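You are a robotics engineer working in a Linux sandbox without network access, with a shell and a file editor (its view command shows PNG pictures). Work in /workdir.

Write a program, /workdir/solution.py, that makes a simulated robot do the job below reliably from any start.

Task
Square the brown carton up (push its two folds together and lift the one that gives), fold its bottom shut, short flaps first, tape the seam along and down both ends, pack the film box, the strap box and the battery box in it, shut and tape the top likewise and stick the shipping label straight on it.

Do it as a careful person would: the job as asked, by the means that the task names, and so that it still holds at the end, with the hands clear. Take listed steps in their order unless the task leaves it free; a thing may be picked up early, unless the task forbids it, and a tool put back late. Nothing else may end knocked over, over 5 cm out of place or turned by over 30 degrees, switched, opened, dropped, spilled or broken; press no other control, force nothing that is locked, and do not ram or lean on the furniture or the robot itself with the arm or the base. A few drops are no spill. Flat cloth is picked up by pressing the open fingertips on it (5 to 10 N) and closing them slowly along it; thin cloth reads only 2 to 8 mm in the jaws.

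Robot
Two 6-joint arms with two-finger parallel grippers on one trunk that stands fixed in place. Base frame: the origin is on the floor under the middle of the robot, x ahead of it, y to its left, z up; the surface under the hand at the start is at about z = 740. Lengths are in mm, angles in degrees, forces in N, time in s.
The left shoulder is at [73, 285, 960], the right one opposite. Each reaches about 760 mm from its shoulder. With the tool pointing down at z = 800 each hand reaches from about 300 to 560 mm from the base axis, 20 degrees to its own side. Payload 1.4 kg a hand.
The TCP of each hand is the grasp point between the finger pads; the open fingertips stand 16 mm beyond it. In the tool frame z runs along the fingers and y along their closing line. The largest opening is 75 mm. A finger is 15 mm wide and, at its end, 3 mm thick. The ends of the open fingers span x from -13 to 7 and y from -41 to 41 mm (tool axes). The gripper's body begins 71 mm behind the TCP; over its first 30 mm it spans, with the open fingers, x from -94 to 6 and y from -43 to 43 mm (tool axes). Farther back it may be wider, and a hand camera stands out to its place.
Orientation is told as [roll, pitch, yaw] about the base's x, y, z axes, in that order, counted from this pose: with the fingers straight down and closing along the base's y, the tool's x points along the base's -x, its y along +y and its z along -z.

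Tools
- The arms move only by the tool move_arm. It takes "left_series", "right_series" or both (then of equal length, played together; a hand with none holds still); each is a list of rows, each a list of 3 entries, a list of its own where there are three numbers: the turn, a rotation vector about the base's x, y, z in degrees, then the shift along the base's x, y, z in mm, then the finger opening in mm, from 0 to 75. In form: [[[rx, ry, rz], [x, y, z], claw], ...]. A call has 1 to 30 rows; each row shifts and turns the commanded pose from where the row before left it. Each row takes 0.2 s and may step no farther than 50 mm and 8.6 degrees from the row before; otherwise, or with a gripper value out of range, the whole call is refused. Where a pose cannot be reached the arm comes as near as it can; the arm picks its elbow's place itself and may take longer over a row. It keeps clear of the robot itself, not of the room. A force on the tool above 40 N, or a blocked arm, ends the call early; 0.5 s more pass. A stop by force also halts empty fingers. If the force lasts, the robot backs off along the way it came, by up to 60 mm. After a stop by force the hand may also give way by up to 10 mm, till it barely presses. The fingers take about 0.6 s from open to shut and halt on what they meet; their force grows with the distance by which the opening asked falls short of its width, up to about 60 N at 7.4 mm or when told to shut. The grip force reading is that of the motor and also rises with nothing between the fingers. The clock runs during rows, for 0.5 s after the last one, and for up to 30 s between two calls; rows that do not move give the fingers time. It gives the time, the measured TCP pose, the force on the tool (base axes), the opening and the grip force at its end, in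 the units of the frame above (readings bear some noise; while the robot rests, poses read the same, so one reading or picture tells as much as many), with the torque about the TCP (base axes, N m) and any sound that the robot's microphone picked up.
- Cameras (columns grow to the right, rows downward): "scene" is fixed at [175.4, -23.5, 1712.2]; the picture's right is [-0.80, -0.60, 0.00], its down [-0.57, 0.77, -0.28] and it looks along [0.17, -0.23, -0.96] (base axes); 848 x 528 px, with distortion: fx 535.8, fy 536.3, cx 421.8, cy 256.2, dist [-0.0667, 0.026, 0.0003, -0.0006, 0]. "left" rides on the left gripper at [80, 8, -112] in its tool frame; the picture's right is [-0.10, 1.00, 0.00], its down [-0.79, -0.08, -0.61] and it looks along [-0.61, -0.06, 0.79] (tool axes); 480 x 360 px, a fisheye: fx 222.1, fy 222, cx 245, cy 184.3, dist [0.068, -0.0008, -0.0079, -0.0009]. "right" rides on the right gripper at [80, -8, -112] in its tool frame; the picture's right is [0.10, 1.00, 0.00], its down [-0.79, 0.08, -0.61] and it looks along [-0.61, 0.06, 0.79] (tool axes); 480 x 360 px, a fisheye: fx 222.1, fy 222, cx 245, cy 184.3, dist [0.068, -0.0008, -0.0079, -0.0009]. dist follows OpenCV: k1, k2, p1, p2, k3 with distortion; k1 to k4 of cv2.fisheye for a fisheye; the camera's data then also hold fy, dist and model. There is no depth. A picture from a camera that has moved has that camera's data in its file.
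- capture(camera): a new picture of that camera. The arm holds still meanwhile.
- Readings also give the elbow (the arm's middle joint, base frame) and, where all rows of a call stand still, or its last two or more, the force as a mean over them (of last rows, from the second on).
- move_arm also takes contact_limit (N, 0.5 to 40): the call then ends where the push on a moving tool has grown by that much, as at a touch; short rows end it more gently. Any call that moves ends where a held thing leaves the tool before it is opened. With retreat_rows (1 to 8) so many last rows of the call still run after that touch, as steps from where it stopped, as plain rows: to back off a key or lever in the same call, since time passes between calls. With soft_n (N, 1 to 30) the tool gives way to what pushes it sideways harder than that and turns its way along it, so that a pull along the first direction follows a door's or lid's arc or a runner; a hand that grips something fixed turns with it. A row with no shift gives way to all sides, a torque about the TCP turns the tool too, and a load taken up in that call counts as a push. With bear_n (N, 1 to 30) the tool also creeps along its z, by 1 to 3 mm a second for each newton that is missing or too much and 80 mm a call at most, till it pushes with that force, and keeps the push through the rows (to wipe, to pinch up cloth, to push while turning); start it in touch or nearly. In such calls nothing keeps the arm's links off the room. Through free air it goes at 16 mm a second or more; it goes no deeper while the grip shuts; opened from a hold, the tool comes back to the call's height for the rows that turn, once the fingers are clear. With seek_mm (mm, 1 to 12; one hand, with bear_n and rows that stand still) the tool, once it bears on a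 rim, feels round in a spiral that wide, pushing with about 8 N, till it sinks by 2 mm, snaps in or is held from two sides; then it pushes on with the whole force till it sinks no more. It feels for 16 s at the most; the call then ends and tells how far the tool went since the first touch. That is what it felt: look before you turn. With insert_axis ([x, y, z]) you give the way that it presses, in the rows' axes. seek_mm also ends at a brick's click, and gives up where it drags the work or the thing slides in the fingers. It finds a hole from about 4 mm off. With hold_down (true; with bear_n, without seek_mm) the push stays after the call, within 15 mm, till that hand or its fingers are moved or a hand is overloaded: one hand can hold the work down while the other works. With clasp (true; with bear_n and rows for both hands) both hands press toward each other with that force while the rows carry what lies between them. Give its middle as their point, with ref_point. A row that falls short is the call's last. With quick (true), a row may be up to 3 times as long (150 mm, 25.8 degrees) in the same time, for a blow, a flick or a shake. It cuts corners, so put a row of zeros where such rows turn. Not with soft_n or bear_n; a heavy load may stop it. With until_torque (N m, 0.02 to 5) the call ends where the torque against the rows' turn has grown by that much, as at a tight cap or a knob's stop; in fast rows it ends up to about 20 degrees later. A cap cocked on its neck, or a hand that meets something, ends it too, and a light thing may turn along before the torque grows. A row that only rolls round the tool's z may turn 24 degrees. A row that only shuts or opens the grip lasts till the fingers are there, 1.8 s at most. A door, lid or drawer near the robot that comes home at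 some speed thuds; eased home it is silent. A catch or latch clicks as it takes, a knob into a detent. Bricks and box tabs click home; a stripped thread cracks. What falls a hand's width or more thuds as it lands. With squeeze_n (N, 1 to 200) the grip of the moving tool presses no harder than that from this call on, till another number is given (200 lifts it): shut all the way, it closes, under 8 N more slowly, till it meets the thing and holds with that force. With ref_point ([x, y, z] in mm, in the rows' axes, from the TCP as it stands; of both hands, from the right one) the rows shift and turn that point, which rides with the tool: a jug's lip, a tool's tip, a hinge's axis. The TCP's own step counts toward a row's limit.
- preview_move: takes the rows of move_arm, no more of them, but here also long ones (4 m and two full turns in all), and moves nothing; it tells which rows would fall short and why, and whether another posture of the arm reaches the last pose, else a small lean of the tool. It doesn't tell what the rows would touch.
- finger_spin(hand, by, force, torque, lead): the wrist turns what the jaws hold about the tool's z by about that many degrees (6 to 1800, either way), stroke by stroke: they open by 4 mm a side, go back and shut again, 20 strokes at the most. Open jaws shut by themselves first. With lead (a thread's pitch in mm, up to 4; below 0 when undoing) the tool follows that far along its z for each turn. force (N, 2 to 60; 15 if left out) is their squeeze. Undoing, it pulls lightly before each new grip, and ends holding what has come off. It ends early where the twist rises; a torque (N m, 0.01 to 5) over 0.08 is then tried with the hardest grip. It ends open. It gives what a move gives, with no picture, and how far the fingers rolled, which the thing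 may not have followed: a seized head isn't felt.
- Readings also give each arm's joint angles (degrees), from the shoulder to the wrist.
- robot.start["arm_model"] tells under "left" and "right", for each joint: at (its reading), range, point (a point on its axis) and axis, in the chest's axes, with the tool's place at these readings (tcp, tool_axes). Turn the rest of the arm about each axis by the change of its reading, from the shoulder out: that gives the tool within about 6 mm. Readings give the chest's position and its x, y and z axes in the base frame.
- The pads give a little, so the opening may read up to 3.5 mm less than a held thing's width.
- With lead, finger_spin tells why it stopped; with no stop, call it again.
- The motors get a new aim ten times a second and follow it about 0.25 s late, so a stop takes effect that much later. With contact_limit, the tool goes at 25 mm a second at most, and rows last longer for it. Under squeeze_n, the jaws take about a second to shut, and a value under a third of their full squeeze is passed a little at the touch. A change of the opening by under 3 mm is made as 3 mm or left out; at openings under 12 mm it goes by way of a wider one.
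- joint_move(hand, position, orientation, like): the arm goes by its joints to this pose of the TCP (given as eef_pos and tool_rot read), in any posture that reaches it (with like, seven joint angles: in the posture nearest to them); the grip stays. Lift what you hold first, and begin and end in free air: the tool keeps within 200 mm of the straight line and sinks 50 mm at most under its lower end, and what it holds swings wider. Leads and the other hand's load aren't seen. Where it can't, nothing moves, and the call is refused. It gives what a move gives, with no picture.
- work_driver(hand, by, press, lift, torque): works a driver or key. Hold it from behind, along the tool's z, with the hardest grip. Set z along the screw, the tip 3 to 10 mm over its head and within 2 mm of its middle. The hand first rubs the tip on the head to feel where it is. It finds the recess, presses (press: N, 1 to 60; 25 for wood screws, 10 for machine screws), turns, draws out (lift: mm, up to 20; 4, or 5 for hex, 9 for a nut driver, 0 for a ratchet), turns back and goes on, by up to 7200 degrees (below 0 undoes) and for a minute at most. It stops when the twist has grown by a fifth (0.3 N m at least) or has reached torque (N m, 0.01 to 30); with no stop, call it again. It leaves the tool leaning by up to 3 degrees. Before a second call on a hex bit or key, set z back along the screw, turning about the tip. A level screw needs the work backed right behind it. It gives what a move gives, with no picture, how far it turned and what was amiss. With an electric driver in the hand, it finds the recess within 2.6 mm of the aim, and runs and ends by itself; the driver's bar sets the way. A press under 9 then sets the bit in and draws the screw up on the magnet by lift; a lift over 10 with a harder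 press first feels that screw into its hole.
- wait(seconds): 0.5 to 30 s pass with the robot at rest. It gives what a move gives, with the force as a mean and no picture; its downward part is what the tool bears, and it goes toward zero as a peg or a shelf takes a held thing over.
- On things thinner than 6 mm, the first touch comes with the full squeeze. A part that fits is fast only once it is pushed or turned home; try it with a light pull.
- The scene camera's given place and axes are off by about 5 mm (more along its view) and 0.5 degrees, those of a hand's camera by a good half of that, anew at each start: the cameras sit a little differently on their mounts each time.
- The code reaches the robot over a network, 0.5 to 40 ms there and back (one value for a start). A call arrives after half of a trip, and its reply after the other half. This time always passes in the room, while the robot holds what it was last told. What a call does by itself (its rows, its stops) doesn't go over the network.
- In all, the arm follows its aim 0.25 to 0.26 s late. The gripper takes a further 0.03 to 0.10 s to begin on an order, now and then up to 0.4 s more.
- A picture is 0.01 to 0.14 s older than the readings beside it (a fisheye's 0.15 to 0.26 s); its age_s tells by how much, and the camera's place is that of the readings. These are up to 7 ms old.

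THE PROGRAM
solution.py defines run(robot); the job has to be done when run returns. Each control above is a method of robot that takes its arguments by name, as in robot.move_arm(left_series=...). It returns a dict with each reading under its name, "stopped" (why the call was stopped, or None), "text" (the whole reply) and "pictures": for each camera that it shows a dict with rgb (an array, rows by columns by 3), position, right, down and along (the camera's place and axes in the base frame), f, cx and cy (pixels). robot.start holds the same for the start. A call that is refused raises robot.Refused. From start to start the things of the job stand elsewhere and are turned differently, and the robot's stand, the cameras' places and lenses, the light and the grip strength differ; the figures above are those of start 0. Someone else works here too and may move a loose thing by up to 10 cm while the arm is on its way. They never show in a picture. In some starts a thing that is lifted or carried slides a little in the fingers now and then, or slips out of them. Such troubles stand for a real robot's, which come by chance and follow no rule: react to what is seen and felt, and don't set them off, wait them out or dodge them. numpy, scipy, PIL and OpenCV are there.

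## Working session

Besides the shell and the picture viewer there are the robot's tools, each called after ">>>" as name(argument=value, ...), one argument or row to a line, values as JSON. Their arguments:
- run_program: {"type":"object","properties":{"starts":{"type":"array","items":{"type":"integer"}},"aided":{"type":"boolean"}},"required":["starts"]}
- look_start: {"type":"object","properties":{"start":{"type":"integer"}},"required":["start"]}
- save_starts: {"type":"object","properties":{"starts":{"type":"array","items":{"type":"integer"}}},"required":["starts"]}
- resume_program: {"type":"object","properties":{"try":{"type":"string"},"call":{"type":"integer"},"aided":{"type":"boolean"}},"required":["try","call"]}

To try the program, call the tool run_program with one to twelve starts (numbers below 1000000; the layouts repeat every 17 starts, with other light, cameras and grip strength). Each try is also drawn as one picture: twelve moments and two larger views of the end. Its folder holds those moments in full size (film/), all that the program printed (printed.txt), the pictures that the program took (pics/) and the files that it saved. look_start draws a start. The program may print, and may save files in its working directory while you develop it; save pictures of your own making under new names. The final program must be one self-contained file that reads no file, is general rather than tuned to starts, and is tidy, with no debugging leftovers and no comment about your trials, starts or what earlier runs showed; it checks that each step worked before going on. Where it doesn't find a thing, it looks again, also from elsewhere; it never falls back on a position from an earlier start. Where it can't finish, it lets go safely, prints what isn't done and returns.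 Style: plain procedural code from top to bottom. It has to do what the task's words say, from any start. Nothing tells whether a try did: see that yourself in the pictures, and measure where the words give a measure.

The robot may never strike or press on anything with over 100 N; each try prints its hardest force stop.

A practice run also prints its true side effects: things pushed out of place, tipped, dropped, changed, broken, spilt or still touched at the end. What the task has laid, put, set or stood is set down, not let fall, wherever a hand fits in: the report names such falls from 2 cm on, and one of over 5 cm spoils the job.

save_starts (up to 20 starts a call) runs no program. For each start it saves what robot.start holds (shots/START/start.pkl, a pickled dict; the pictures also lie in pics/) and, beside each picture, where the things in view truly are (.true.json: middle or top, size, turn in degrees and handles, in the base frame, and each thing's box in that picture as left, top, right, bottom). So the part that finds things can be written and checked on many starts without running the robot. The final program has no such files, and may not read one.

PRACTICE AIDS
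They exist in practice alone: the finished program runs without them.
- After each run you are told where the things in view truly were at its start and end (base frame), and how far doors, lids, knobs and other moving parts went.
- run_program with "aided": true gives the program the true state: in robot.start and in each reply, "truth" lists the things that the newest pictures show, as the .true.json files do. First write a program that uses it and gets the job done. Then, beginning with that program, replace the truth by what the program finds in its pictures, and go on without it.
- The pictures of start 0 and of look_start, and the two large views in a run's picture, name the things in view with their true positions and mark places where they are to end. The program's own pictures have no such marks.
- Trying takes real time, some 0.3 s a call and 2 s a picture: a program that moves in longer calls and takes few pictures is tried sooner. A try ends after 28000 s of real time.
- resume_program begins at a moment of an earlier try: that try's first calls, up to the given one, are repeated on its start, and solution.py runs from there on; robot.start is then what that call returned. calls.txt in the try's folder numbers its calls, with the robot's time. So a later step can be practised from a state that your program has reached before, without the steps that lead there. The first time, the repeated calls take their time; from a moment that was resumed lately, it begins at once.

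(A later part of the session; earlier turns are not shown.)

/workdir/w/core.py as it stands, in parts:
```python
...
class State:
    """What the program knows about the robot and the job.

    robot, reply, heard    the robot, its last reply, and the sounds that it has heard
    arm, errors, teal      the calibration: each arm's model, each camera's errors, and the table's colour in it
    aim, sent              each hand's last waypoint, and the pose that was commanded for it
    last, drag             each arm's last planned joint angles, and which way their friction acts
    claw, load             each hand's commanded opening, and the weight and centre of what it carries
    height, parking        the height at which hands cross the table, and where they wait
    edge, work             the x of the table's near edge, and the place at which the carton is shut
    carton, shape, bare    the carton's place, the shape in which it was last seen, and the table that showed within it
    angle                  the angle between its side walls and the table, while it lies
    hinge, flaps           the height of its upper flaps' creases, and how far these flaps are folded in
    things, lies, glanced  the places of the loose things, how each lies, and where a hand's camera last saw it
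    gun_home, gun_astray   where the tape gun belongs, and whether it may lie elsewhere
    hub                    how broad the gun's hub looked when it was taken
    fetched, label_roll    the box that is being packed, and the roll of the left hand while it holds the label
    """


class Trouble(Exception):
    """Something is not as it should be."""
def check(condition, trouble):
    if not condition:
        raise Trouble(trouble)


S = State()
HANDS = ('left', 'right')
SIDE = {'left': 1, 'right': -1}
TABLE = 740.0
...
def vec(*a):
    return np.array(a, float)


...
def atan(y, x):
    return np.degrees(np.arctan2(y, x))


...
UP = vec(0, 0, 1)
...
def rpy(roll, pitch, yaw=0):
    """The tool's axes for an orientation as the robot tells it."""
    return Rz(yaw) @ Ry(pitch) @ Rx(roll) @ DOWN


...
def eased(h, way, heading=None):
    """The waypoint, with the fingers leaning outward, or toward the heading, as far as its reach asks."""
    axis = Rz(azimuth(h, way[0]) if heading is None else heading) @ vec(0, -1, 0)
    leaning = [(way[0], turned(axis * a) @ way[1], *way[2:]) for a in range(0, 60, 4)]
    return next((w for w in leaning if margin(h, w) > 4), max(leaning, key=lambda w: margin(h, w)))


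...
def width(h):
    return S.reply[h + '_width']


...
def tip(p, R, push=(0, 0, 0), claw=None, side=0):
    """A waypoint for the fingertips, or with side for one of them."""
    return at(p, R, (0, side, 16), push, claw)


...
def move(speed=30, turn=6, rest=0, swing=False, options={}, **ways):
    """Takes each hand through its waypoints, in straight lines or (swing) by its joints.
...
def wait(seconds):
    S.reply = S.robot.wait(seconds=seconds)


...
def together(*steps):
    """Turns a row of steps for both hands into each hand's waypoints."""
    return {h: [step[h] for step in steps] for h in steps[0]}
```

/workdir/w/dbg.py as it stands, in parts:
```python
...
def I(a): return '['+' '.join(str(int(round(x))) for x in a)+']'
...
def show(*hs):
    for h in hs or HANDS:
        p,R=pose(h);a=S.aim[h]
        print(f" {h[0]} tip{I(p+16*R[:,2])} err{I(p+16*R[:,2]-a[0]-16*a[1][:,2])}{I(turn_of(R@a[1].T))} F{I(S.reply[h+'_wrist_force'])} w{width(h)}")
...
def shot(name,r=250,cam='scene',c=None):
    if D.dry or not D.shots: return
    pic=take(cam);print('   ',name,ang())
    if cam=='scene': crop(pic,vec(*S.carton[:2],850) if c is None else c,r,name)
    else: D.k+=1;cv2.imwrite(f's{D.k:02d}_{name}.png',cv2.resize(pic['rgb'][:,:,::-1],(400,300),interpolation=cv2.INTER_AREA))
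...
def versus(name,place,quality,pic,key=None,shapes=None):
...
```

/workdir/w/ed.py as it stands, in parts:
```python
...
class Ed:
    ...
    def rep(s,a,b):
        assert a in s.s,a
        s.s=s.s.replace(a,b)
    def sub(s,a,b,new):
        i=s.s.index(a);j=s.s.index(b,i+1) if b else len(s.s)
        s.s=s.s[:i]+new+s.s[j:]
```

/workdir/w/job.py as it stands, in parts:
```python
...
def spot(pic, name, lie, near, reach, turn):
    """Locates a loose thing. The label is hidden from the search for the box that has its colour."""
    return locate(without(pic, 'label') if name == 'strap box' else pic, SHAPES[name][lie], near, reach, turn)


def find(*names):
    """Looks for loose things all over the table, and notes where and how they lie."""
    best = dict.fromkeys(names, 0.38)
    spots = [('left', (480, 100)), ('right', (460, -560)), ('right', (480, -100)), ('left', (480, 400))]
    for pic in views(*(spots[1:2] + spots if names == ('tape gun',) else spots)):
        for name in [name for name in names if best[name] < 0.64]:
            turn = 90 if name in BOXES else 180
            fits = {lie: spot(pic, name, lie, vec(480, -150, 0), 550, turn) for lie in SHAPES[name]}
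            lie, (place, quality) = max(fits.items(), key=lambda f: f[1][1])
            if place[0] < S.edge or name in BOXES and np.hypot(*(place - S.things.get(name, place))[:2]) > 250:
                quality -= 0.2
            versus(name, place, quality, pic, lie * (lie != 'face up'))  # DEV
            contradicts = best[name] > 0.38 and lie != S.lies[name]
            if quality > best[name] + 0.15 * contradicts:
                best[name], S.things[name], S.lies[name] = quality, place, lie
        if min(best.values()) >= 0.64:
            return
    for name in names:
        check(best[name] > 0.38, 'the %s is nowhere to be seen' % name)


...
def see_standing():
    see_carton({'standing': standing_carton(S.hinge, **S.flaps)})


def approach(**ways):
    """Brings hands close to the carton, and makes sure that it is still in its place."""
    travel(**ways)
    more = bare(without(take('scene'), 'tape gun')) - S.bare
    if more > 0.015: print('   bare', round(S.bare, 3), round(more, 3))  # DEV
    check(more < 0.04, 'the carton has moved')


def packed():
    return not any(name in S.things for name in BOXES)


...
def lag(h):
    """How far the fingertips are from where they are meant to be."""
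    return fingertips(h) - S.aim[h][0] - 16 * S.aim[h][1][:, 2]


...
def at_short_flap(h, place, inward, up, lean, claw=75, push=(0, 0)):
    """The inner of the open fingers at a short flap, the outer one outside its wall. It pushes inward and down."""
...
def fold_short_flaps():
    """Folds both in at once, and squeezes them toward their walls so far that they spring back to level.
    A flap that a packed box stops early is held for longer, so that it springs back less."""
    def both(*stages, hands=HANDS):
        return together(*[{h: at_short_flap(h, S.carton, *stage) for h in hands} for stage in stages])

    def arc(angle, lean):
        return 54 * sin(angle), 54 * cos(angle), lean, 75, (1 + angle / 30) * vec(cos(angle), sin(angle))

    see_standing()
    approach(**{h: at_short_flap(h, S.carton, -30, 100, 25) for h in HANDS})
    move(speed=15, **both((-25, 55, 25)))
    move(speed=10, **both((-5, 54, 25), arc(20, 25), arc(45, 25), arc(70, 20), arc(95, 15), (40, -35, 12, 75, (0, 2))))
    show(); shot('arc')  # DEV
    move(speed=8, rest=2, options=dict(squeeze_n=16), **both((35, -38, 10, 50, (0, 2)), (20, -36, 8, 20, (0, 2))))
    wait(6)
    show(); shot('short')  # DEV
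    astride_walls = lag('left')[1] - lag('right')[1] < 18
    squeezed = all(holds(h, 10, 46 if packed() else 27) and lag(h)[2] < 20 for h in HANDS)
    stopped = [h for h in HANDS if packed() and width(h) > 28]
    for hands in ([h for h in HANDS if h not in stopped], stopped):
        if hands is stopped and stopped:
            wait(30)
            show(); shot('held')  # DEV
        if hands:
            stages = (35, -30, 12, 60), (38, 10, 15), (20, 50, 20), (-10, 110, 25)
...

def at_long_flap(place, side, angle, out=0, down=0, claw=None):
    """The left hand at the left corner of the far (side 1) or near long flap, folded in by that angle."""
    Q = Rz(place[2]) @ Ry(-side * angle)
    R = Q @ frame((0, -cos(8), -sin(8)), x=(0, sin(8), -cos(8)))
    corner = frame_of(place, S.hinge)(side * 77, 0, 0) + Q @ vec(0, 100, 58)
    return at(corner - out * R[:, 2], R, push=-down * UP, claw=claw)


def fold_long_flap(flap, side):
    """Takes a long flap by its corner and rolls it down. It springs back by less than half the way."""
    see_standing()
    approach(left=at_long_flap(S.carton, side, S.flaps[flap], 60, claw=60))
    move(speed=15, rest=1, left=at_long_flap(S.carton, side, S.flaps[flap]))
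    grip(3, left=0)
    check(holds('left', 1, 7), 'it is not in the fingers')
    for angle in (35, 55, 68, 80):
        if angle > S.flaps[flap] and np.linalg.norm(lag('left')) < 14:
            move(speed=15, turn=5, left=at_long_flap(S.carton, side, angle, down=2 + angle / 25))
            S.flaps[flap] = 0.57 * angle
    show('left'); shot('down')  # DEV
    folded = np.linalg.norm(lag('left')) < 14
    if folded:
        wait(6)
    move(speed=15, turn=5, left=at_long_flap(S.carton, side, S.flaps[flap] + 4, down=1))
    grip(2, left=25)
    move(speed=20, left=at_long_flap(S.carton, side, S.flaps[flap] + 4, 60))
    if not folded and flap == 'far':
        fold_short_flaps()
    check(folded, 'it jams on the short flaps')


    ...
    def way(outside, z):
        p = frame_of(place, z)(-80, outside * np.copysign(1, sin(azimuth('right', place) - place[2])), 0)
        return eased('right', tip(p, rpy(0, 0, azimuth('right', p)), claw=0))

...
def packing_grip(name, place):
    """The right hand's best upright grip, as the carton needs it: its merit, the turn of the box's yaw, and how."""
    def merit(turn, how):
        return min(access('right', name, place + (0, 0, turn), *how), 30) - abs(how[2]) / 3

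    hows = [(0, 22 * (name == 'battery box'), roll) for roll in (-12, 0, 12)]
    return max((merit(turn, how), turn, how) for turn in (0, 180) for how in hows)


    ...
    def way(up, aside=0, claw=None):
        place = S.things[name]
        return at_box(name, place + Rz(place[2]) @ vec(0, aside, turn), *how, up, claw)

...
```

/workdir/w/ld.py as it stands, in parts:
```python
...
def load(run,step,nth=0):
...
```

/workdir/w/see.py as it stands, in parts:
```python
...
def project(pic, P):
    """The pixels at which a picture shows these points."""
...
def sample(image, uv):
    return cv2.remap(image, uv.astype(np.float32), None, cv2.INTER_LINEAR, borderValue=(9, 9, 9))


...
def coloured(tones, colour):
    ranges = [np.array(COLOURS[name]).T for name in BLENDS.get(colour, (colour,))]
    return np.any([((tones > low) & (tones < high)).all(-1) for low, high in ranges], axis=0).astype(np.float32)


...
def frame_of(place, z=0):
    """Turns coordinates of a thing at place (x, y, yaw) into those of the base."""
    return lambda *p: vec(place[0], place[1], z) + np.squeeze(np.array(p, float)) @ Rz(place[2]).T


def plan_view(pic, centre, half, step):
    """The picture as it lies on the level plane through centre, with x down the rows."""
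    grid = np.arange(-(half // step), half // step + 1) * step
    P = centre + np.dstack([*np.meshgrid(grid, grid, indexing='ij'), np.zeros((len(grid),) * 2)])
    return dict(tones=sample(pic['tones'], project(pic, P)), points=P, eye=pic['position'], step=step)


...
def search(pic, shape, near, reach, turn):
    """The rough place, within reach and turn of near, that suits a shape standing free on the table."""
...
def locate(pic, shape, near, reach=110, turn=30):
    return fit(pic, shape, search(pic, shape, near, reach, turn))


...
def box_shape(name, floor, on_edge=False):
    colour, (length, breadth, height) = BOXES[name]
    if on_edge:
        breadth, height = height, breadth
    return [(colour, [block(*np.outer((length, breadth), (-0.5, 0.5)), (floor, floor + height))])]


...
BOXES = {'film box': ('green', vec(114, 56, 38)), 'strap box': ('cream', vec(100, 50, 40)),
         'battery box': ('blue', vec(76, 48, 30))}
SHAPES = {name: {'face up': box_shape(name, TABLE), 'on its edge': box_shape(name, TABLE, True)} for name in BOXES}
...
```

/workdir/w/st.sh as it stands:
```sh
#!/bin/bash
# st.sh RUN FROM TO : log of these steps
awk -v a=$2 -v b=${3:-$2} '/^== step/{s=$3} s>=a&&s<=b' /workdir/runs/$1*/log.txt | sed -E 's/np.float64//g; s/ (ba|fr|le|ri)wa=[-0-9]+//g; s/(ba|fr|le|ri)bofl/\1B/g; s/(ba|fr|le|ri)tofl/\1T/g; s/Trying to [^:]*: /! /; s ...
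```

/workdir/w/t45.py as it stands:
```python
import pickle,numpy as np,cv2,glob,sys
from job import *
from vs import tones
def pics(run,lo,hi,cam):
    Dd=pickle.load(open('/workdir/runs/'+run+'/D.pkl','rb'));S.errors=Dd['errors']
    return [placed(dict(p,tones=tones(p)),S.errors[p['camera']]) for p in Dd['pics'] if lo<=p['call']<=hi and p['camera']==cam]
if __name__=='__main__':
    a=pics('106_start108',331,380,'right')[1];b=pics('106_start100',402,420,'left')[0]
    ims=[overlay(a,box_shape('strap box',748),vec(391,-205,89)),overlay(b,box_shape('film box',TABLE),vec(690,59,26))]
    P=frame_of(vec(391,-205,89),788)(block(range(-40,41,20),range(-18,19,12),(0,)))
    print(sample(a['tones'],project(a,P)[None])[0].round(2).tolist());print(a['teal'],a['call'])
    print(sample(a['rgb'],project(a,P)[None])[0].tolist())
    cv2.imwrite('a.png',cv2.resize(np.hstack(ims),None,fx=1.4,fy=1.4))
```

View /workdir/w/a.png

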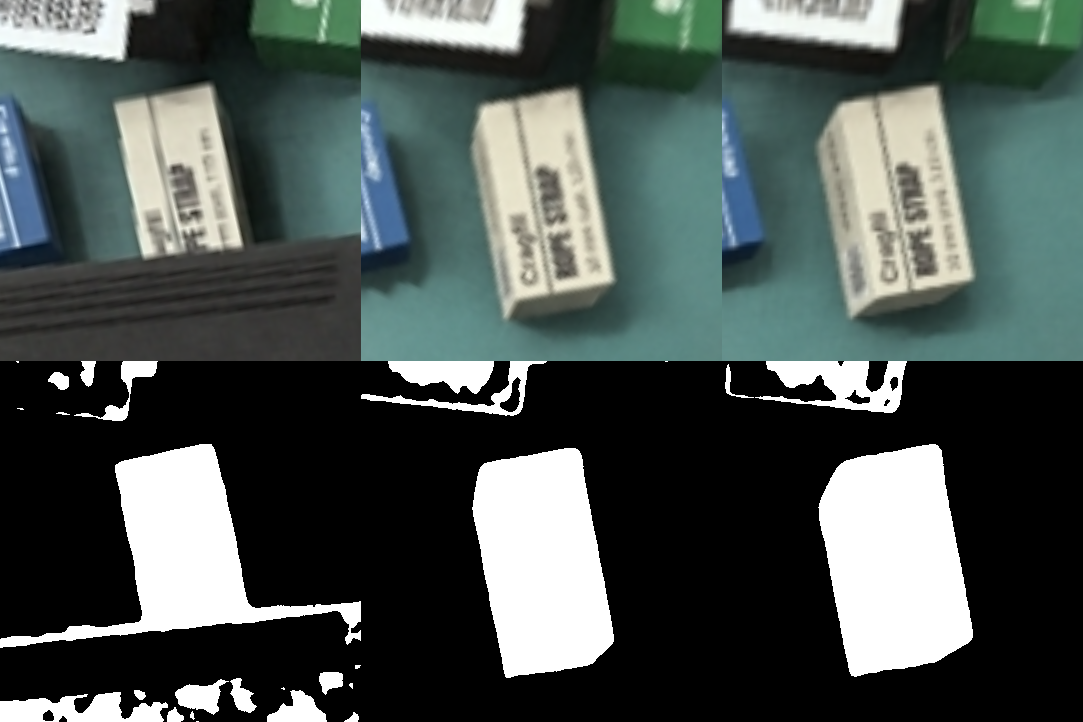

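```bash
cd /workdir/w; N=60 W=120 ./st.sh 117_start247 1 1; cat > t80.py <<'E'
from t45 import *
run='117_start247'
ps=[pics(run,54,54,'scene')[0],pics(run,57,57,'left')[0],pics(run,69,69,'left')[0]]
sh=box_shape('strap box',TABLE);tr=vec(345,178,11)
S.things={'label':vec(455,230,-6)};S.lies={'label':'face up'}
for p in ps:
    print(p['camera'],locate(p,sh,vec(480,-150,0),550,90),spot(p,'strap box','face up',vec(480,-150,0),550,90))
E
python3 t80.py
```

```text
== step 1 call 52 t 83.3
  see label scene [450 229 -8] q0.67  true [459 227 815] -96.0
  see tape gun scene [354 -511 11] q0.71  
  see film box scene [473 111 -8] q0.84  true [482 106 759] 173.0
  see strap box scene [752 -269 41] q0.00  true [348 175 760] 11.0
  see battery box scene [349 279 15] q0.75  true [359 276 755] -166.0
  see strap box left [664 71 33] q0.45 on its edge true [348 175 760] 11.0
  see strap box right [720 -269 -5] q0.24  true [348 175 760] 11.0
  see strap box right [723 -274 -26] q0.12 on its edge true [348 175 760] 11.0
  see strap box left [666 70 37] q0.34 on its edge true [348 175 760] 11.0
scene (array([ 751. , -263. ,   49.8]), np.float64(-0.06754044161057976)) (array([ 751. , -263. ,   49.8]), np.float64(-0.06754044161057976))
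left (array([677. ,  69. ,  30.1]), np.float64(0.44096513794021114)) (array([677. ,  69. ,  30.1]), np.float64(0.44096513794021114))
left (array([677.,  66.,  35.]), np.float64(0.3125638406537283)) (array([677.,  66.,  35.]), np.float64(0.31307456588355465))
```

```bash
cd /workdir/w; cat > t80.py <<'E'
from t45 import *
run='117_start247'
ps=[pics(run,54,54,'scene')[0],pics(run,57,57,'left')[0]]
sh=box_shape('strap box',TABLE);tr=vec(345,178,11)
ims=[]
for p in ps:
    v=plan_view(p,vec(480,-150,760),670,4)
    im=sample(p['rgb'],project(p,v['points']))[::-1,::-1,::-1]
    m=coloured(v['tones'],'cream')[::-1,::-1];t=coloured(v['tones'],'table')[::-1,::-1]
    ims.append(np.hstack([im,np.dstack([m*255,m*255+t*100,m*255]).astype(np.uint8)]))
    print(search(p,sh,vec(480,-150,0),550,90),search(p,sh,tr,40,90))
cv2.imwrite('a.png',cv2.resize(np.vstack(ims),None,fx=1.4,fy=1.4))
E
python3 t80.py
```

```text
[ 668. -290.   -6.] [337. 174.  17.]
[636.  70.   0.] [337. 174.  11.]
```

View /workdir/w/a.png

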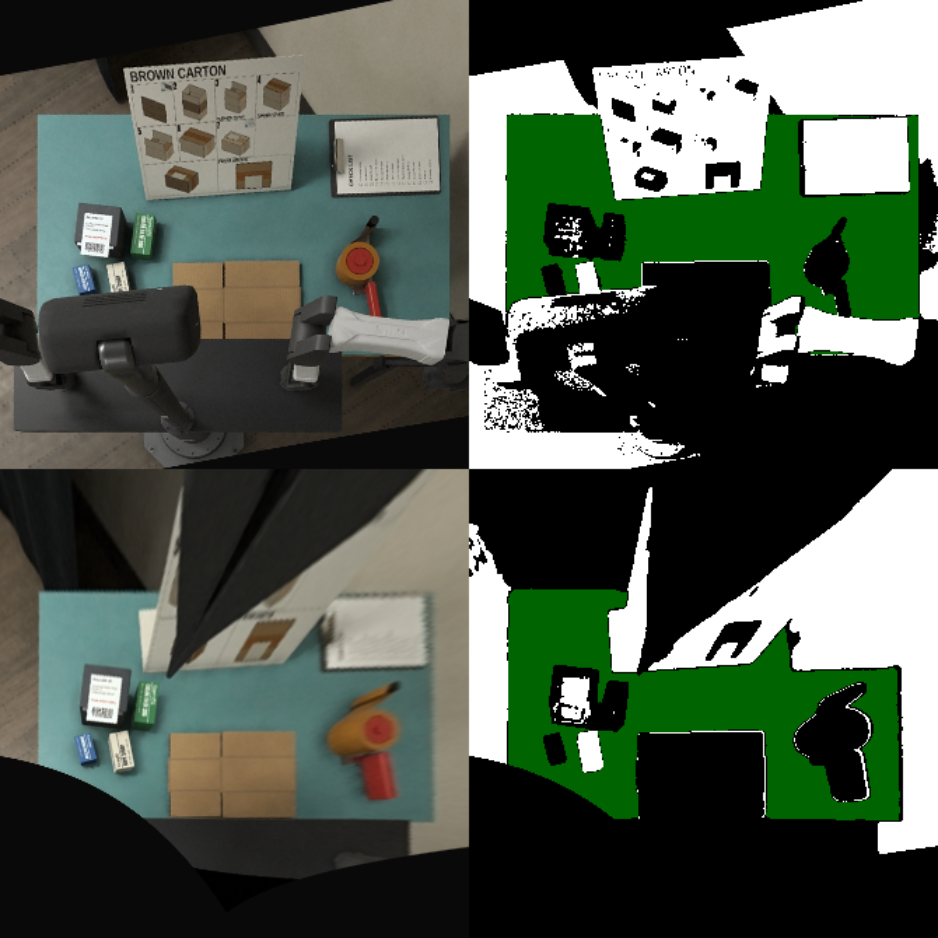

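```bash
cd /workdir/w; ls ../runs/116_start232/pics | grep png | awk -F_ '$1>380 && $1<530' | tr '\n' ' '; ls ../runs/116_start231/pics | grep png | awk -F_ '$1>440 && $1<560' | tr '\n' ' '; sed -n 440,452p ../runs/116_start232/calls.txt
```

```text
387_scene.png 388_scene.png 392_left.png 405_scene.png 410_right.png 417_scene.png 425_scene.png 426_scene.png 430_left.png 438_scene.png 439_scene.png 443_left.png 456_scene.png 461_right.png 468_scene.png 475_scene.png 476_scene.png 479_scene.png 494_scene.png 497_scene.png 512_scene.png 515_scene.png 446_scene.png 451_right.png 458_scene.png 466_scene.png 469_right.png 471_scene.png 476_left.png 489_scene.png 494_right.png 501_scene.png 508_scene.png 511_right.png 516_scene.png 526_scene.png 529_right.png 531_scene.png 534_right.png 539_scene.png 549_scene.png 553_scene.png 440 973.4 s capture
441 973.6 s capture
442 980.2 s move_arm
443 981.5 s move_arm
444 981.5 s capture
445 982.9 s move_arm
446 987.5 s move_arm
447 989.0 s move_arm
448 995.5 s wait
449 998.5 s move_arm
450 1029.0 s wait
451 1032.1 s move_arm
452 1033.2 s move_arm
```

```bash
cd /workdir/w; cat > t81.py <<'E'
import cv2,numpy as np,json,glob,sys
def crop(run,n,c,r=130):
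    f=glob.glob(f'/workdir/runs/{run}/pics/{n}_scene.png')[0];j=json.load(open(f[:-4]+'.json'))
    p=np.array(c)-j['position'];x,y,z=p@j['right'],p@j['down'],p@j['along']
    u,v=j['cx']+j['f']*x/z,j['cy']+j['f']*y/z;k=int(r*j['f']/z)
    im=cv2.resize(cv2.getRectSubPix(cv2.imread(f),(2*k,2*k),(u,v)),(320,320),interpolation=cv2.INTER_CUBIC)
    im=(255*(im/255.)**0.6).astype(np.uint8)
    cv2.putText(im,str(n),(3,15),0,0.5,(0,255,255));return im
a=[crop('116_start232',n,(420,-180,850),170) for n in (475,494,512,529 if 0 else 515)]
b=[crop('116_start231',n,(430,-180,850),170) for n in (526,539,549,553)]
cv2.imwrite('a.png',np.vstack([np.hstack(a),np.hstack(b)]))
E
python3 t81.py; ls ../runs/116_start232/pics | grep png | awk -F_ '$1>515 && $1<640' | tr '\n' ' '
```

```text
530_scene.png 533_scene.png 547_scene.png 550_scene.png 560_scene.png 564_scene.png 578_scene.png 582_scene.png 596_scene.png 600_right.png 605_right.png 608_right.png 612_scene.png 616_right.png 625_scene.png 628_right.png 
```

View /workdir/w/a.png

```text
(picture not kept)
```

```bash
cd /workdir/w; cmp ../solution.py sol_v9.py && echo v9; grep -n "jams on" -B8 ../runs/113_start201/log.txt | cut -c1-170 | head -24; grep -n "do not go down" -B7 ../runs/112_start214/log.txt | cut -c1-170 | grep -v arc| head -14
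cat > t82.py <<'E'
import glob,re,numpy as np
rows=[]
for f in sorted(glob.glob('/workdir/runs/11[1237]_start*/log.txt')):
    L=open(f).read().split('\n');step=0
    for i,l in enumerate(L):
        if l.startswith('== step'): step=int(l.split()[2])
        if l.startswith('    short '):
            o=[]
            for k in (2,1):
                m=re.search(r'err\[(-?\d+) (-?\d+) (-?\d+)\].* w([\d.]+)',L[i-k]);z,w=float(m[3]),float(m[4])
                o+=[z,w,90+np.degrees(np.arctan2(36-z,w))]
            e='to' if step>10 else 'bo'
            t=[float((re.search(s+e+r'fl=(\d+)',l) or [0,0])[1]) for s in ('le','ri')]
            rows.append([step]+o+t)
R=np.array(rows);np.set_printoptions(precision=0,suppress=True,linewidth=160)
B=R[R[:,0]==4];print(len(B));print(np.percentile(B[:,1:],[0,5,50,95,100],axis=0))
T=R[R[:,0]>10];print(len(T));print('left',sorted(zip(T[:,3].round().astype(int).tolist(),T[:,8].astype(int).tolist())));print('right',sorted(zip(T[:,6].round().astype(int).tolist(),T[:,7].astype(int).tolist())))
E
python3 t82.py
```

```text
v9
219-== step 17 call 563 t 1222.8
220-  see carton scene [417 -191 1] q0.76 standing  [328 -206 792] 90.0 90
221- l tip[432 -107 851] err[-6 -1 -3][0 1 -2] F[-5 6 9] w2.6
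222-    down  batofl=80 bawa=93 lebofl=90 letofl=89 lewa=87 ritofl=89 riwa=87 [330 -208 793] 90.0 90
223-== step 18 call 581 t 1261.9
224-  see carton scene [419 -193 1] q0.76 standing  [331 -210 792] 90.0 90
225- l tip[406 -109 868] err[14 -1 3][0 -3 2] F[-2 2 7] w2.6
226-    down  batofl=44 bawa=91 frtofl=65 letofl=88 ritofl=88 riwa=89 [337 -213 792] 92.0 90
227:Trying to fold the near top flap: it jams on the short flaps.
40-  see carton right [403 -217 -11] q0.78 standing  bawa=89 lewa=91 riwa=91 [348 -212 866] -90.0 90
41- l tip[444 -115 932] err[27 -6 62][-7 -6 2] F[3 3 16] w75.0
42- r tip[408 -317 913] err[33 5 44][4 -9 0] F[-6 -4 25] w75.0
44- l tip[449 -133 926] err[35 -18 51][-7 -8 3] F[0 4 9] w20.4
45- r tip[407 -321 920] err[33 -6 45][-1 -10 -1] F[-4 -2 15] w21.0
46-    short  babofl=-11 batofl=20 bawa=98 frbofl=-8 frtofl=-17 lebofl=56 lewa=82 ribofl=63 ritofl=-2 riwa=82 [385 -208 863] -92.0 90
47:Trying to fold the short bottom flaps: they do not go down far enough.
--
216-  see carton left [460 -180 -13] q0.70 standing  frtofl=-6 ritofl=1 riwa=89 [385 -162 792] 81.0 90
217- l tip[522 -31 849] err[44 41 50][1 -5 5] F[5 13 18] w73.8
218- r tip[422 -327 802] err[-6 -43 4][-5 1 -3] F[-4 -14 11] w73.8
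220- l tip[507 -40 821] err[33 39 17][4 -4 5] F[0 11 6] w21.0
221- r tip[420 -308 806] err[-7 -31 2][-6 2 -4] F[-3 -8 0] w20.7
222-    short  babofl=90 batofl=5 bawa=91 frbofl=90 frtofl=-6 lebofl=90 letofl=2 lewa=89 ribofl=90 ritofl=2 riwa=89 [404 -147 792] 73.0 90
37
[[ -5.  18.  54.  -6.  18.  67.  56.  63.]
 [ -0.  19. 148.  -4.  19. 150. 151. 156.]
 [  2.  19. 150.  -1.  19. 153. 155. 158.]
 [  5.  20. 153.   2.  21. 154. 158. 160.]
 [ 51.  21. 154.  45.  21. 156. 159. 160.]]
34
left [(131, 132), (131, 132), (132, 2), (132, 132), (132, 132), (134, 134), (142, 148), (144, 146), (144, 147), (144, 148), (145, 149), (146, 148), (146, 148), (146, 150), (147, 2), (147, 149), (147, 150), (147, 150), (147, 150), (147, 150), (147, 152), (148, 0), (148, 0), (148, 151), (148, 151), (148, 152), (148, 153), (149, 152), (149, 153), (150, 154), (151, 156), (151, 156), (152, 155), (153, 158)]
right [(131, 132), (132, 132), (132, 132), (132, 132), (132, 132), (133, 132), (133, 134), (133, 134), (133, 134), (133, 134), (133, 134), (133, 134), (134, 134), (134, 134), (134, 134), (134, 134), (134, 134), (134, 134), (134, 134), (134, 134), (134, 134), (134, 134), (134, 134), (135, 134), (135, 134), (135, 134), (135, 134), (135, 134), (135, 134), (135, 134), (149, 2), (151, 155), (152, 2), (152, 155)]
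```

```bash
cd /workdir/w; cat > e1.py <<'E'
from ed import Ed
with Ed('job.py') as e:
    e.rep('''    """Looks for loose things all over the table, and notes where and how they lie."""
    best = dict.fromkeys(names, 0.38)
''','''    """Looks for loose things on the whole table, then part by part, and notes where and how they lie."""
    best = dict.fromkeys(names, 0.38)
    areas = [(vec(480, -150, 0), 550)] + [(vec(x, y, 0), 160) for x in (360, 620) for y in (260, -20, -300, -580)]
''')
    e.rep('''        for name in [name for name in names if best[name] < 0.64]:
            turn = 90 if name in BOXES else 180
            fits = {lie: spot(pic, name, lie, vec(480, -150, 0), 550, turn) for lie in SHAPES[name]}
''','''        for name, area in product(names, areas):
            if best[name] >= 0.64:
                continue
            fits = {lie: spot(pic, name, lie, *area, 90 if name in BOXES else 180) for lie in SHAPES[name]}
''')
    e.rep("            versus(name, place, quality, pic, lie * (lie != 'face up'))  # DEV","            if area[1] > 500 or quality > best[name]: versus(name, place, quality, pic, lie * (lie != 'face up') + ' part' * (area[1] < 500))  # DEV")
    e.rep('''    A flap that a packed box stops early is held for longer, so that it springs back less."""
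    def both(*stages, hands=HANDS):
        return together(*[{h: at_short_flap(h, S.carton, *stage) for h in hands} for stage in stages])
''','''    One that a packed box stops early springs back farther and is noted. If both are stopped, they are held longer."""
    def both(*stages):
        return together(*[{h: at_short_flap(h, S.carton, *stage) for h in HANDS} for stage in stages])
''')
    e.sub("    astride_walls = lag('left')[1]","def at_long_flap",'''    astride_walls = lag('left')[1] - lag('right')[1] < 18 and min(map(width, HANDS)) > 10
    (least, side), (most, _) = sorted((90 + atan(36 - lag(h)[2], width(h)), h) for h in HANDS)
    print('   bent', round(least), side, round(most))  # DEV
    if most < 140:
        wait(30)
    move(speed=15, options=dict(squeeze_n=200), **both((35, -30, 12, 60), (38, 10, 15), (20, 50, 20), (-10, 110, 25)))
    shot('rest')  # DEV
    check(astride_walls and least > (100 if packed() else 138) and most > 126, 'they do not go down far enough')
    S.flaps['short'], S.springy = 90, SIDE[side] if least < 140 else 0


def on_short_flap(place, up, down=0):
    """The shut right fingers on the springy short flap, out of the far flap's sweep."""
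    p = frame_of(place, S.hinge - 8)(-33, S.springy * 62, up)
    return eased('right', tip(p, rpy(0, -10, place[2]), -down * UP, 0))


''')
    e.rep('''    """Takes a long flap by its corner and rolls it down. It springs back by less than half the way."""
    see_standing()
''','''    """Takes a long flap by its corner and rolls it down. It springs back by less than half the way.
    The other hand holds a springy short flap down meanwhile; after a jam, it tries the other one."""
    see_standing()
    holding = flap == 'far' and S.springy
    if holding:
        approach(right=on_short_flap(S.carton, 110))
        move(speed=12, rest=1, right=[on_short_flap(S.carton, 25), on_short_flap(S.carton, 0, 2)])
        show('right'); shot('pinned')  # DEV
''')
    e.rep('''    if not folded and flap == 'far':
        fold_short_flaps()
    check(folded, 'it jams on the short flaps')
''','''    if holding:
        move(speed=15, right=on_short_flap(S.carton, 110))
    shot('let go')  # DEV
    S.springy = -S.springy or -1
    check(folded, 'it jams on the short flaps')
''')
    e.rep("hows = [(0, 22 * (name == 'battery box'), roll) for roll in (-12, 0, 12)]","hows = [(0, 22 if name == 'battery box' else -8, roll) for roll in (-12, 0, 12)]")
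with Ed('core.py') as e:
    e.rep('''    things, lies, glanced ''','''    springy                the side (1 left, -1 right, 0 none) whose short flap springs back above level
    things, lies, glanced ''')
E
python3 e1.py; cat ed.py; nproc; sed -n '/^def fold_short_flaps/,/^# ---.* taping/p' job.py
```

```text
"""tiny editing helper: with Ed('job.py') as e: e.rep(a,b); e.sub(start,end,new)"""
class Ed:
    def __init__(s,f): s.f=f;s.s=open(f).read()
    def __enter__(s): return s
    def __exit__(s,t,*a):
        if t is None: open(s.f,'w').write(s.s)
    def rep(s,a,b):
        assert a in s.s,a
        s.s=s.s.replace(a,b)
    def sub(s,a,b,new):
        i=s.s.index(a);j=s.s.index(b,i+1) if b else len(s.s)
        s.s=s.s[:i]+new+s.s[j:]
2
def fold_short_flaps():
    """Folds both in at once, and squeezes them toward their walls so far that they spring back to level.
    One that a packed box stops early springs back farther and is noted. If both are stopped, they are held longer."""
    def both(*stages):
        return together(*[{h: at_short_flap(h, S.carton, *stage) for h in HANDS} for stage in stages])

    def arc(angle, lean):
        return 54 * sin(angle), 54 * cos(angle), lean, 75, (1 + angle / 30) * vec(cos(angle), sin(angle))

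    see_standing()
    approach(**{h: at_short_flap(h, S.carton, -30, 100, 25) for h in HANDS})
    move(speed=15, **both((-25, 55, 25)))
    move(speed=10, **both((-5, 54, 25), arc(20, 25), arc(45, 25), arc(70, 20), arc(95, 15), (40, -35, 12, 75, (0, 2))))
    show(); shot('arc')  # DEV
    move(speed=8, rest=2, options=dict(squeeze_n=16), **both((35, -38, 10, 50, (0, 2)), (20, -36, 8, 20, (0, 2))))
    wait(6)
    show(); shot('short')  # DEV
    astride_walls = lag('left')[1] - lag('right')[1] < 18 and min(map(width, HANDS)) > 10
    (least, side), (most, _) = sorted((90 + atan(36 - lag(h)[2], width(h)), h) for h in HANDS)
    print('   bent', round(least), side, round(most))  # DEV
    if most < 140:
        wait(30)
    move(speed=15, options=dict(squeeze_n=200), **both((35, -30, 12, 60), (38, 10, 15), (20, 50, 20), (-10, 110, 25)))
    shot('rest')  # DEV
    check(astride_walls and least > (100 if packed() else 138) and most > 126, 'they do not go down far enough')
    S.flaps['short'], S.springy = 90, SIDE[side] if least < 140 else 0


def on_short_flap(place, up, down=0):
    """The shut right fingers on the springy short flap, out of the far flap's sweep."""
    p = frame_of(place, S.hinge - 8)(-33, S.springy * 62, up)
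    return eased('right', tip(p, rpy(0, -10, place[2]), -down * UP, 0))


def at_long_flap(place, side, angle, out=0, down=0, claw=None):
    """The left hand at the left corner of the far (side 1) or near long flap, folded in by that angle."""
    Q = Rz(place[2]) @ Ry(-side * angle)
    R = Q @ frame((0, -cos(8), -sin(8)), x=(0, sin(8), -cos(8)))
    corner = frame_of(place, S.hinge)(side * 77, 0, 0) + Q @ vec(0, 100, 58)
    return at(corner - out * R[:, 2], R, push=-down * UP, claw=claw)


def fold_long_flap(flap, side):
    """Takes a long flap by its corner and rolls it down. It springs back by less than half the way.
    The other hand holds a springy short flap down meanwhile; after a jam, it tries the other one."""
    see_standing()
    holding = flap == 'far' and S.springy
    if holding:
        approach(right=on_short_flap(S.carton, 110))
        move(speed=12, rest=1, right=[on_short_flap(S.carton, 25), on_short_flap(S.carton, 0, 2)])
        show('right'); shot('pinned')  # DEV
    approach(left=at_long_flap(S.carton, side, S.flaps[flap], 60, claw=60))
    move(speed=15, rest=1, left=at_long_flap(S.carton, side, S.flaps[flap]))
    grip(3, left=0)
    check(holds('left', 1, 7), 'it is not in the fingers')
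    for angle in (35, 55, 68, 80):
        if angle > S.flaps[flap] and np.linalg.norm(lag('left')) < 14:
            move(speed=15, turn=5, left=at_long_flap(S.carton, side, angle, down=2 + angle / 25))
            S.flaps[flap] = 0.57 * angle
    show('left'); shot('down')  # DEV
    folded = np.linalg.norm(lag('left')) < 14
    if folded:
        wait(6)
    move(speed=15, turn=5, left=at_long_flap(S.carton, side, S.flaps[flap] + 4, down=1))
    grip(2, left=25)
    move(speed=20, left=at_long_flap(S.carton, side, S.flaps[flap] + 4, 60))
    if holding:
        move(speed=15, right=on_short_flap(S.carton, 110))
    shot('let go')  # DEV
    S.springy = -S.springy or -1
    check(folded, 'it jams on the short flaps')


# ------------------------------------------------------------------ taping
```

```bash
cd /workdir/w; python3 - <<'E'
from ed import Ed
with Ed('job.py') as e:
    e.rep('''    S.springy = -S.springy or -1
    check(folded, 'it jams on the short flaps')
''','''    if not folded:
        S.springy = -S.springy or -1
        raise Trouble('it jams on the short flaps')
''')
E
cat > t83.py <<'E'
from t45 import *
import time,re
from multiprocessing import Pool
areas=[(vec(x,y,0),160) for x in (360,620) for y in (260,-20,-300,-580)]
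TN={'label':'shipping label','tape gun':'red tape gun'}
def one(run):
    log=open(f'/workdir/runs/{run}/log.txt').read()
    c=[int(x) for x in re.findall(r'== step \d+ call (\d+)',log)]
    ps=[p for cam in ('scene','left','right') for p in pics(run,c[1]+1,c[2]-1,cam)]
    ps+=pics(run,c[12],c[12]+3,'scene')[:1]+[p for cam in ('left','right') for p in pics(run,20,c[1],cam)[::3]]
    m=re.search(r'see label \w+ \[(-?\d+) (-?\d+) (-?\d+)\]',log);S.things={'label':vec(*map(float,m.groups()))};S.lies={'label':'face up'}
    true={}
    for n in SHAPES:
        mm=re.findall(r'see %s \w+ \[(-?\d+) (-?\d+) -?\d+\] q0.[6-9]'%n,log)
        true[n]=[vec(*map(float,x)) for x in mm]
    out=[]
    for p in ps:
        for n in ('strap box','label') + (('film box','battery box') if p is ps[0] or p is ps[-1] else ()):
            t=[q['truth'].get(TN.get(n,n)) for q in ps];t=[vec(*x['centre'][:2]) for x in t if x]+true[n]
            for a in areas:
                pl,q=spot(p,n,'face up',*a,90 if n in BOXES else 180)
                if q>0.45 and min([np.linalg.norm(pl[:2]-x) for x in t]+[999])>40: out.append((run[-3:],p['camera'],p['call'],n,I(pl),round(q,2)))
    return len(ps),out
if __name__=='__main__':
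    t=time.time()
    for n,o in Pool(2).imap(one,[r.split('/')[-1] for r in sorted(glob.glob('/workdir/runs/117_*'))]): print(n,sorted(set(o)),round(time.time()-t),flush=True)
E
OMP_NUM_THREADS=1 timeout 560 python3 t83.py
```

```text
4 [('231', 'left', 23, 'strap box', '[564 -796 -20]', np.float64(0.53)), ('231', 'left', 23, 'strap box', '[796 -449 82]', np.float64(0.53)), ('231', 'left', 23, 'strap box', '[796 -450 85]', np.float64(0.53)), ('231', 'right', 33, 'strap box', '[305 -204 68]', np.float64(0.64)), ('231', 'right', 33, 'strap box', '[306 -206 66]', np.float64(0.64)), ('231', 'right', 33, 'strap box', '[498 340 22]', np.float64(0.53)), ('231', 'right', 33, 'strap box', '[840 -245 90]', np.float64(0.72)), ('231', 'right', 46, 'label', '[786 -652 187]', np.float64(0.73)), ('231', 'right', 46, 'strap box', '[524 -631 -28]', np.float64(0.74)), ('231', 'right', 46, 'strap box', '[524 -632 -27]', np.float64(0.72))] 11
4 [('232', 'left', 23, 'strap box', '[592 -784 -15]', np.float64(0.64)), ('232', 'left', 23, 'strap box', '[820 -222 3]', np.float64(0.5)), ('232', 'right', 33, 'strap box', '[793 -116 -72]', np.float64(0.61)), ('232', 'right', 46, 'label', '[732 -567 -98]', np.float64(0.66)), ('232', 'right', 46, 'strap box', '[454 -358 76]', np.float64(0.6)), ('232', 'right', 46, 'strap box', '[501 -610 -21]', np.float64(0.51)), ('232', 'right', 46, 'strap box', '[827 -360 -21]', np.float64(0.55)), ('232', 'scene', 351, 'label', '[68 -403 155]', np.float32(0.71)), ('232', 'scene', 351, 'strap box', '[200 355 53]', np.float64(0.61))] 11
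4 [('240', 'left', 23, 'strap box', '[758 -616 48]', np.float64(0.51)), ('240', 'right', 33, 'strap box', '[304 306 -14]', np.float64(0.49)), ('240', 'right', 33, 'strap box', '[442 269 -29]', np.float64(0.53)), ('240', 'right', 46, 'label', '[653 -668 86]', np.float32(0.5)), ('240', 'right', 46, 'strap box', '[461 -373 81]', np.float64(0.69)), ('240', 'right', 46, 'strap box', '[516 -646 -45]', np.float64(0.55))] 21
4 [('241', 'left', 23, 'strap box', '[581 -784 -16]', np.float64(0.55)), ('241', 'left', 23, 'strap box', '[738 -64 16]', np.float64(0.49)), ('241', 'right', 33, 'strap box', '[274 -172 86]', np.float64(0.47)), ('241', 'right', 33, 'strap box', '[336 428 6]', np.float64(0.53)), ('241', 'right', 46, 'label', '[720 -486 -158]', np.float64(0.63)), ('241', 'right', 46, 'label', '[728 -499 -83]', np.float32(0.59)), ('241', 'scene', 334, 'strap box', '[196 112 72]', np.float64(0.49))] 21
4 [('242', 'left', 23, 'strap box', '[671 -225 -90]', np.float64(0.51)), ('242', 'left', 23, 'strap box', '[792 85 90]', np.float64(0.68)), ('242', 'left', 23, 'strap box', '[799 84 39]', np.float64(0.45)), ('242', 'right', 33, 'strap box', '[701 -26 111]', np.float64(0.51)), ('242', 'right', 33, 'strap box', '[760 117 0]', np.float64(0.48)), ('242', 'right', 33, 'strap box', '[810 -141 -20]', np.float64(0.69)), ('242', 'right', 46, 'label', '[663 -432 192]', np.float64(0.65)), ('242', 'right', 46, 'label', '[696 -682 95]', np.float64(0.68)), ('242', 'right', 46, 'strap box', '[460 -358 76]', np.float64(0.58)), ('242', 'right', 46, 'strap box', '[524 -624 -33]', np.float64(0.55)), ('242', 'right', 46, 'strap box', '[703 -249 -21]', np.float64(0.5))] 32
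4 [('243', 'left', 23, 'strap box', '[716 -360 -78]', np.float64(0.46)), ('243', 'right', 33, 'strap box', '[326 354 -14]', np.float64(0.56)), ('243', 'right', 33, 'strap box', '[764 -116 -71]', np.float64(0.64)), ('243', 'right', 46, 'strap box', '[492 -375 75]', np.float64(0.66)), ('243', 'right', 46, 'strap box', '[556 -653 -26]', np.float64(0.61)), ('243', 'right', 46, 'strap box', '[562 -656 -27]', np.float64(0.59)), ('243', 'right', 46, 'strap box', '[788 -368 11]', np.float64(0.58))] 32
6 [('244', 'left', 23, 'strap box', '[713 -582 50]', np.float64(0.48)), ('244', 'right', 33, 'strap box', '[760 -225 -84]', np.float64(0.75)), ('244', 'right', 46, 'label', '[640 -628 24]', np.float64(0.65)), ('244', 'right', 46, 'label', '[672 -540 -169]', np.float64(0.47)), ('244', 'right', 46, 'strap box', '[484 -592 -37]', np.float64(0.59))] 47
6 [('245', 'left', 57, 'strap box', '[703 57 27]', np.float64(0.5)), ('245', 'left', 57, 'strap box', '[704 56 32]', np.float64(0.5)), ('245', 'left', 57, 'strap box', '[709 -283 -77]', np.float64(0.5)), ('245', 'right', 33, 'strap box', '[668 82 47]', np.float64(0.52)), ('245', 'right', 33, 'strap box', '[817 -229 11]', np.float64(0.65)), ('245', 'right', 46, 'label', '[660 -476 -154]', np.float32(0.67)), ('245', 'right', 46, 'label', '[676 -471 -88]', np.float64(0.77)), ('245', 'right', 46, 'strap box', '[483 -381 81]', np.float64(0.61)), ('245', 'right', 46, 'strap box', '[484 -380 75]', np.float64(0.6)), ('245', 'right', 46, 'strap box', '[722 -103 -90]', np.float64(0.5)), ('245', 'right', 46, 'strap box', '[782 -295 14]', np.float64(0.59))] 48
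4 [('246', 'left', 23, 'strap box', '[554 -786 -17]', np.float64(0.61)), ('246', 'left', 23, 'strap box', '[804 -547 55]', np.float64(0.47)), ('246', 'right', 33, 'strap box', '[269 -160 86]', np.float64(0.62)), ('246', 'right', 33, 'strap box', '[777 -116 -13]', np.float64(0.74)), ('246', 'right', 46, 'label', '[718 -497 -90]', np.float32(0.55)), ('246', 'right', 46, 'strap box', '[261 -137 94]', np.float64(0.72)), ('246', 'right', 46, 'strap box', '[785 -174 77]', np.float64(0.56)), ('246', 'right', 46, 'strap box', '[798 -372 9]', np.float64(0.57))] 58
9 [('247', 'right', 33, 'strap box', '[304 362 -140]', np.float64(0.59)), ('247', 'right', 46, 'label', '[631 -464 -117]', np.float32(0.58)), ('247', 'right', 46, 'label', '[740 -576 -169]', np.float64(0.56)), ('247', 'right', 46, 'strap box', '[490 -603 -15]', np.float64(0.45)), ('247', 'right', 46, 'strap box', '[755 -255 58]', np.float64(0.48)), ('247', 'right', 46, 'strap box', '[845 121 93]', np.float64(0.46)), ('247', 'right', 61, 'strap box', '[708 -270 -3]', np.float64(0.5)), ('247', 'right', 65, 'strap box', '[633 89 46]', np.float64(0.56)), ('247', 'right', 65, 'strap box', '[636 92 30]', np.float64(0.59)), ('247', 'right', 65, 'strap box', '[759 -254 55]', np.float64(0.46)), ('247', 'scene', 54, 'label', '[184 -458 90]', np.float64(0.59)), ('247', 'scene', 54, 'label', '[187 -437 82]', np.float64(0.6)), ('247', 'scene', 386, 'label', '[182 -453 85]', np.float64(0.61)), ('247', 'scene', 386, 'label', '[183 -453 87]', np.float64(0.61))] 70
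4 [('248', 'left', 23, 'label', '[407 374 -1]', np.float64(0.46)), ('248', 'left', 23, 'strap box', '[568 -793 -15]', np.float64(0.52)), ('248', 'left', 23, 'strap box', '[797 -453 -97]', np.float64(0.46)), ('248', 'left', 23, 'strap box', '[797 -454 85]', np.float64(0.51)), ('248', 'right', 33, 'strap box', '[300 51 56]', np.float64(0.52)), ('248', 'right', 33, 'strap box', '[308 -207 73]', np.float64(0.68)), ('248', 'right', 33, 'strap box', '[316 -290 90]', np.float64(0.48)), ('248', 'right', 33, 'strap box', '[499 339 21]', np.float64(0.61)), ('248', 'right', 46, 'strap box', '[256 -149 61]', np.float64(0.49)), ('248', 'right', 46, 'strap box', '[544 -652 -33]', np.float64(0.49))] 70
4 [('249', 'left', 23, 'strap box', '[592 -780 -12]', np.float64(0.67)), ('249', 'left', 23, 'strap box', '[825 -220 3]', np.float64(0.5)), ('249', 'right', 33, 'strap box', '[322 464 35]', np.float64(0.51)), ('249', 'right', 33, 'strap box', '[798 -109 116]', np.float64(0.63)), ('249', 'right', 33, 'strap box', '[798 -112 -3]', np.float64(0.67)), ('249', 'right', 46, 'label', '[619 -469 -124]', np.float32(0.53)), ('249', 'right', 46, 'label', '[700 -564 -172]', np.float64(0.53)), ('249', 'right', 46, 'strap box', '[819 37 13]', np.float64(0.48)), ('249', 'right', 46, 'strap box', '[829 -356 -21]', np.float64(0.55))] 81
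```

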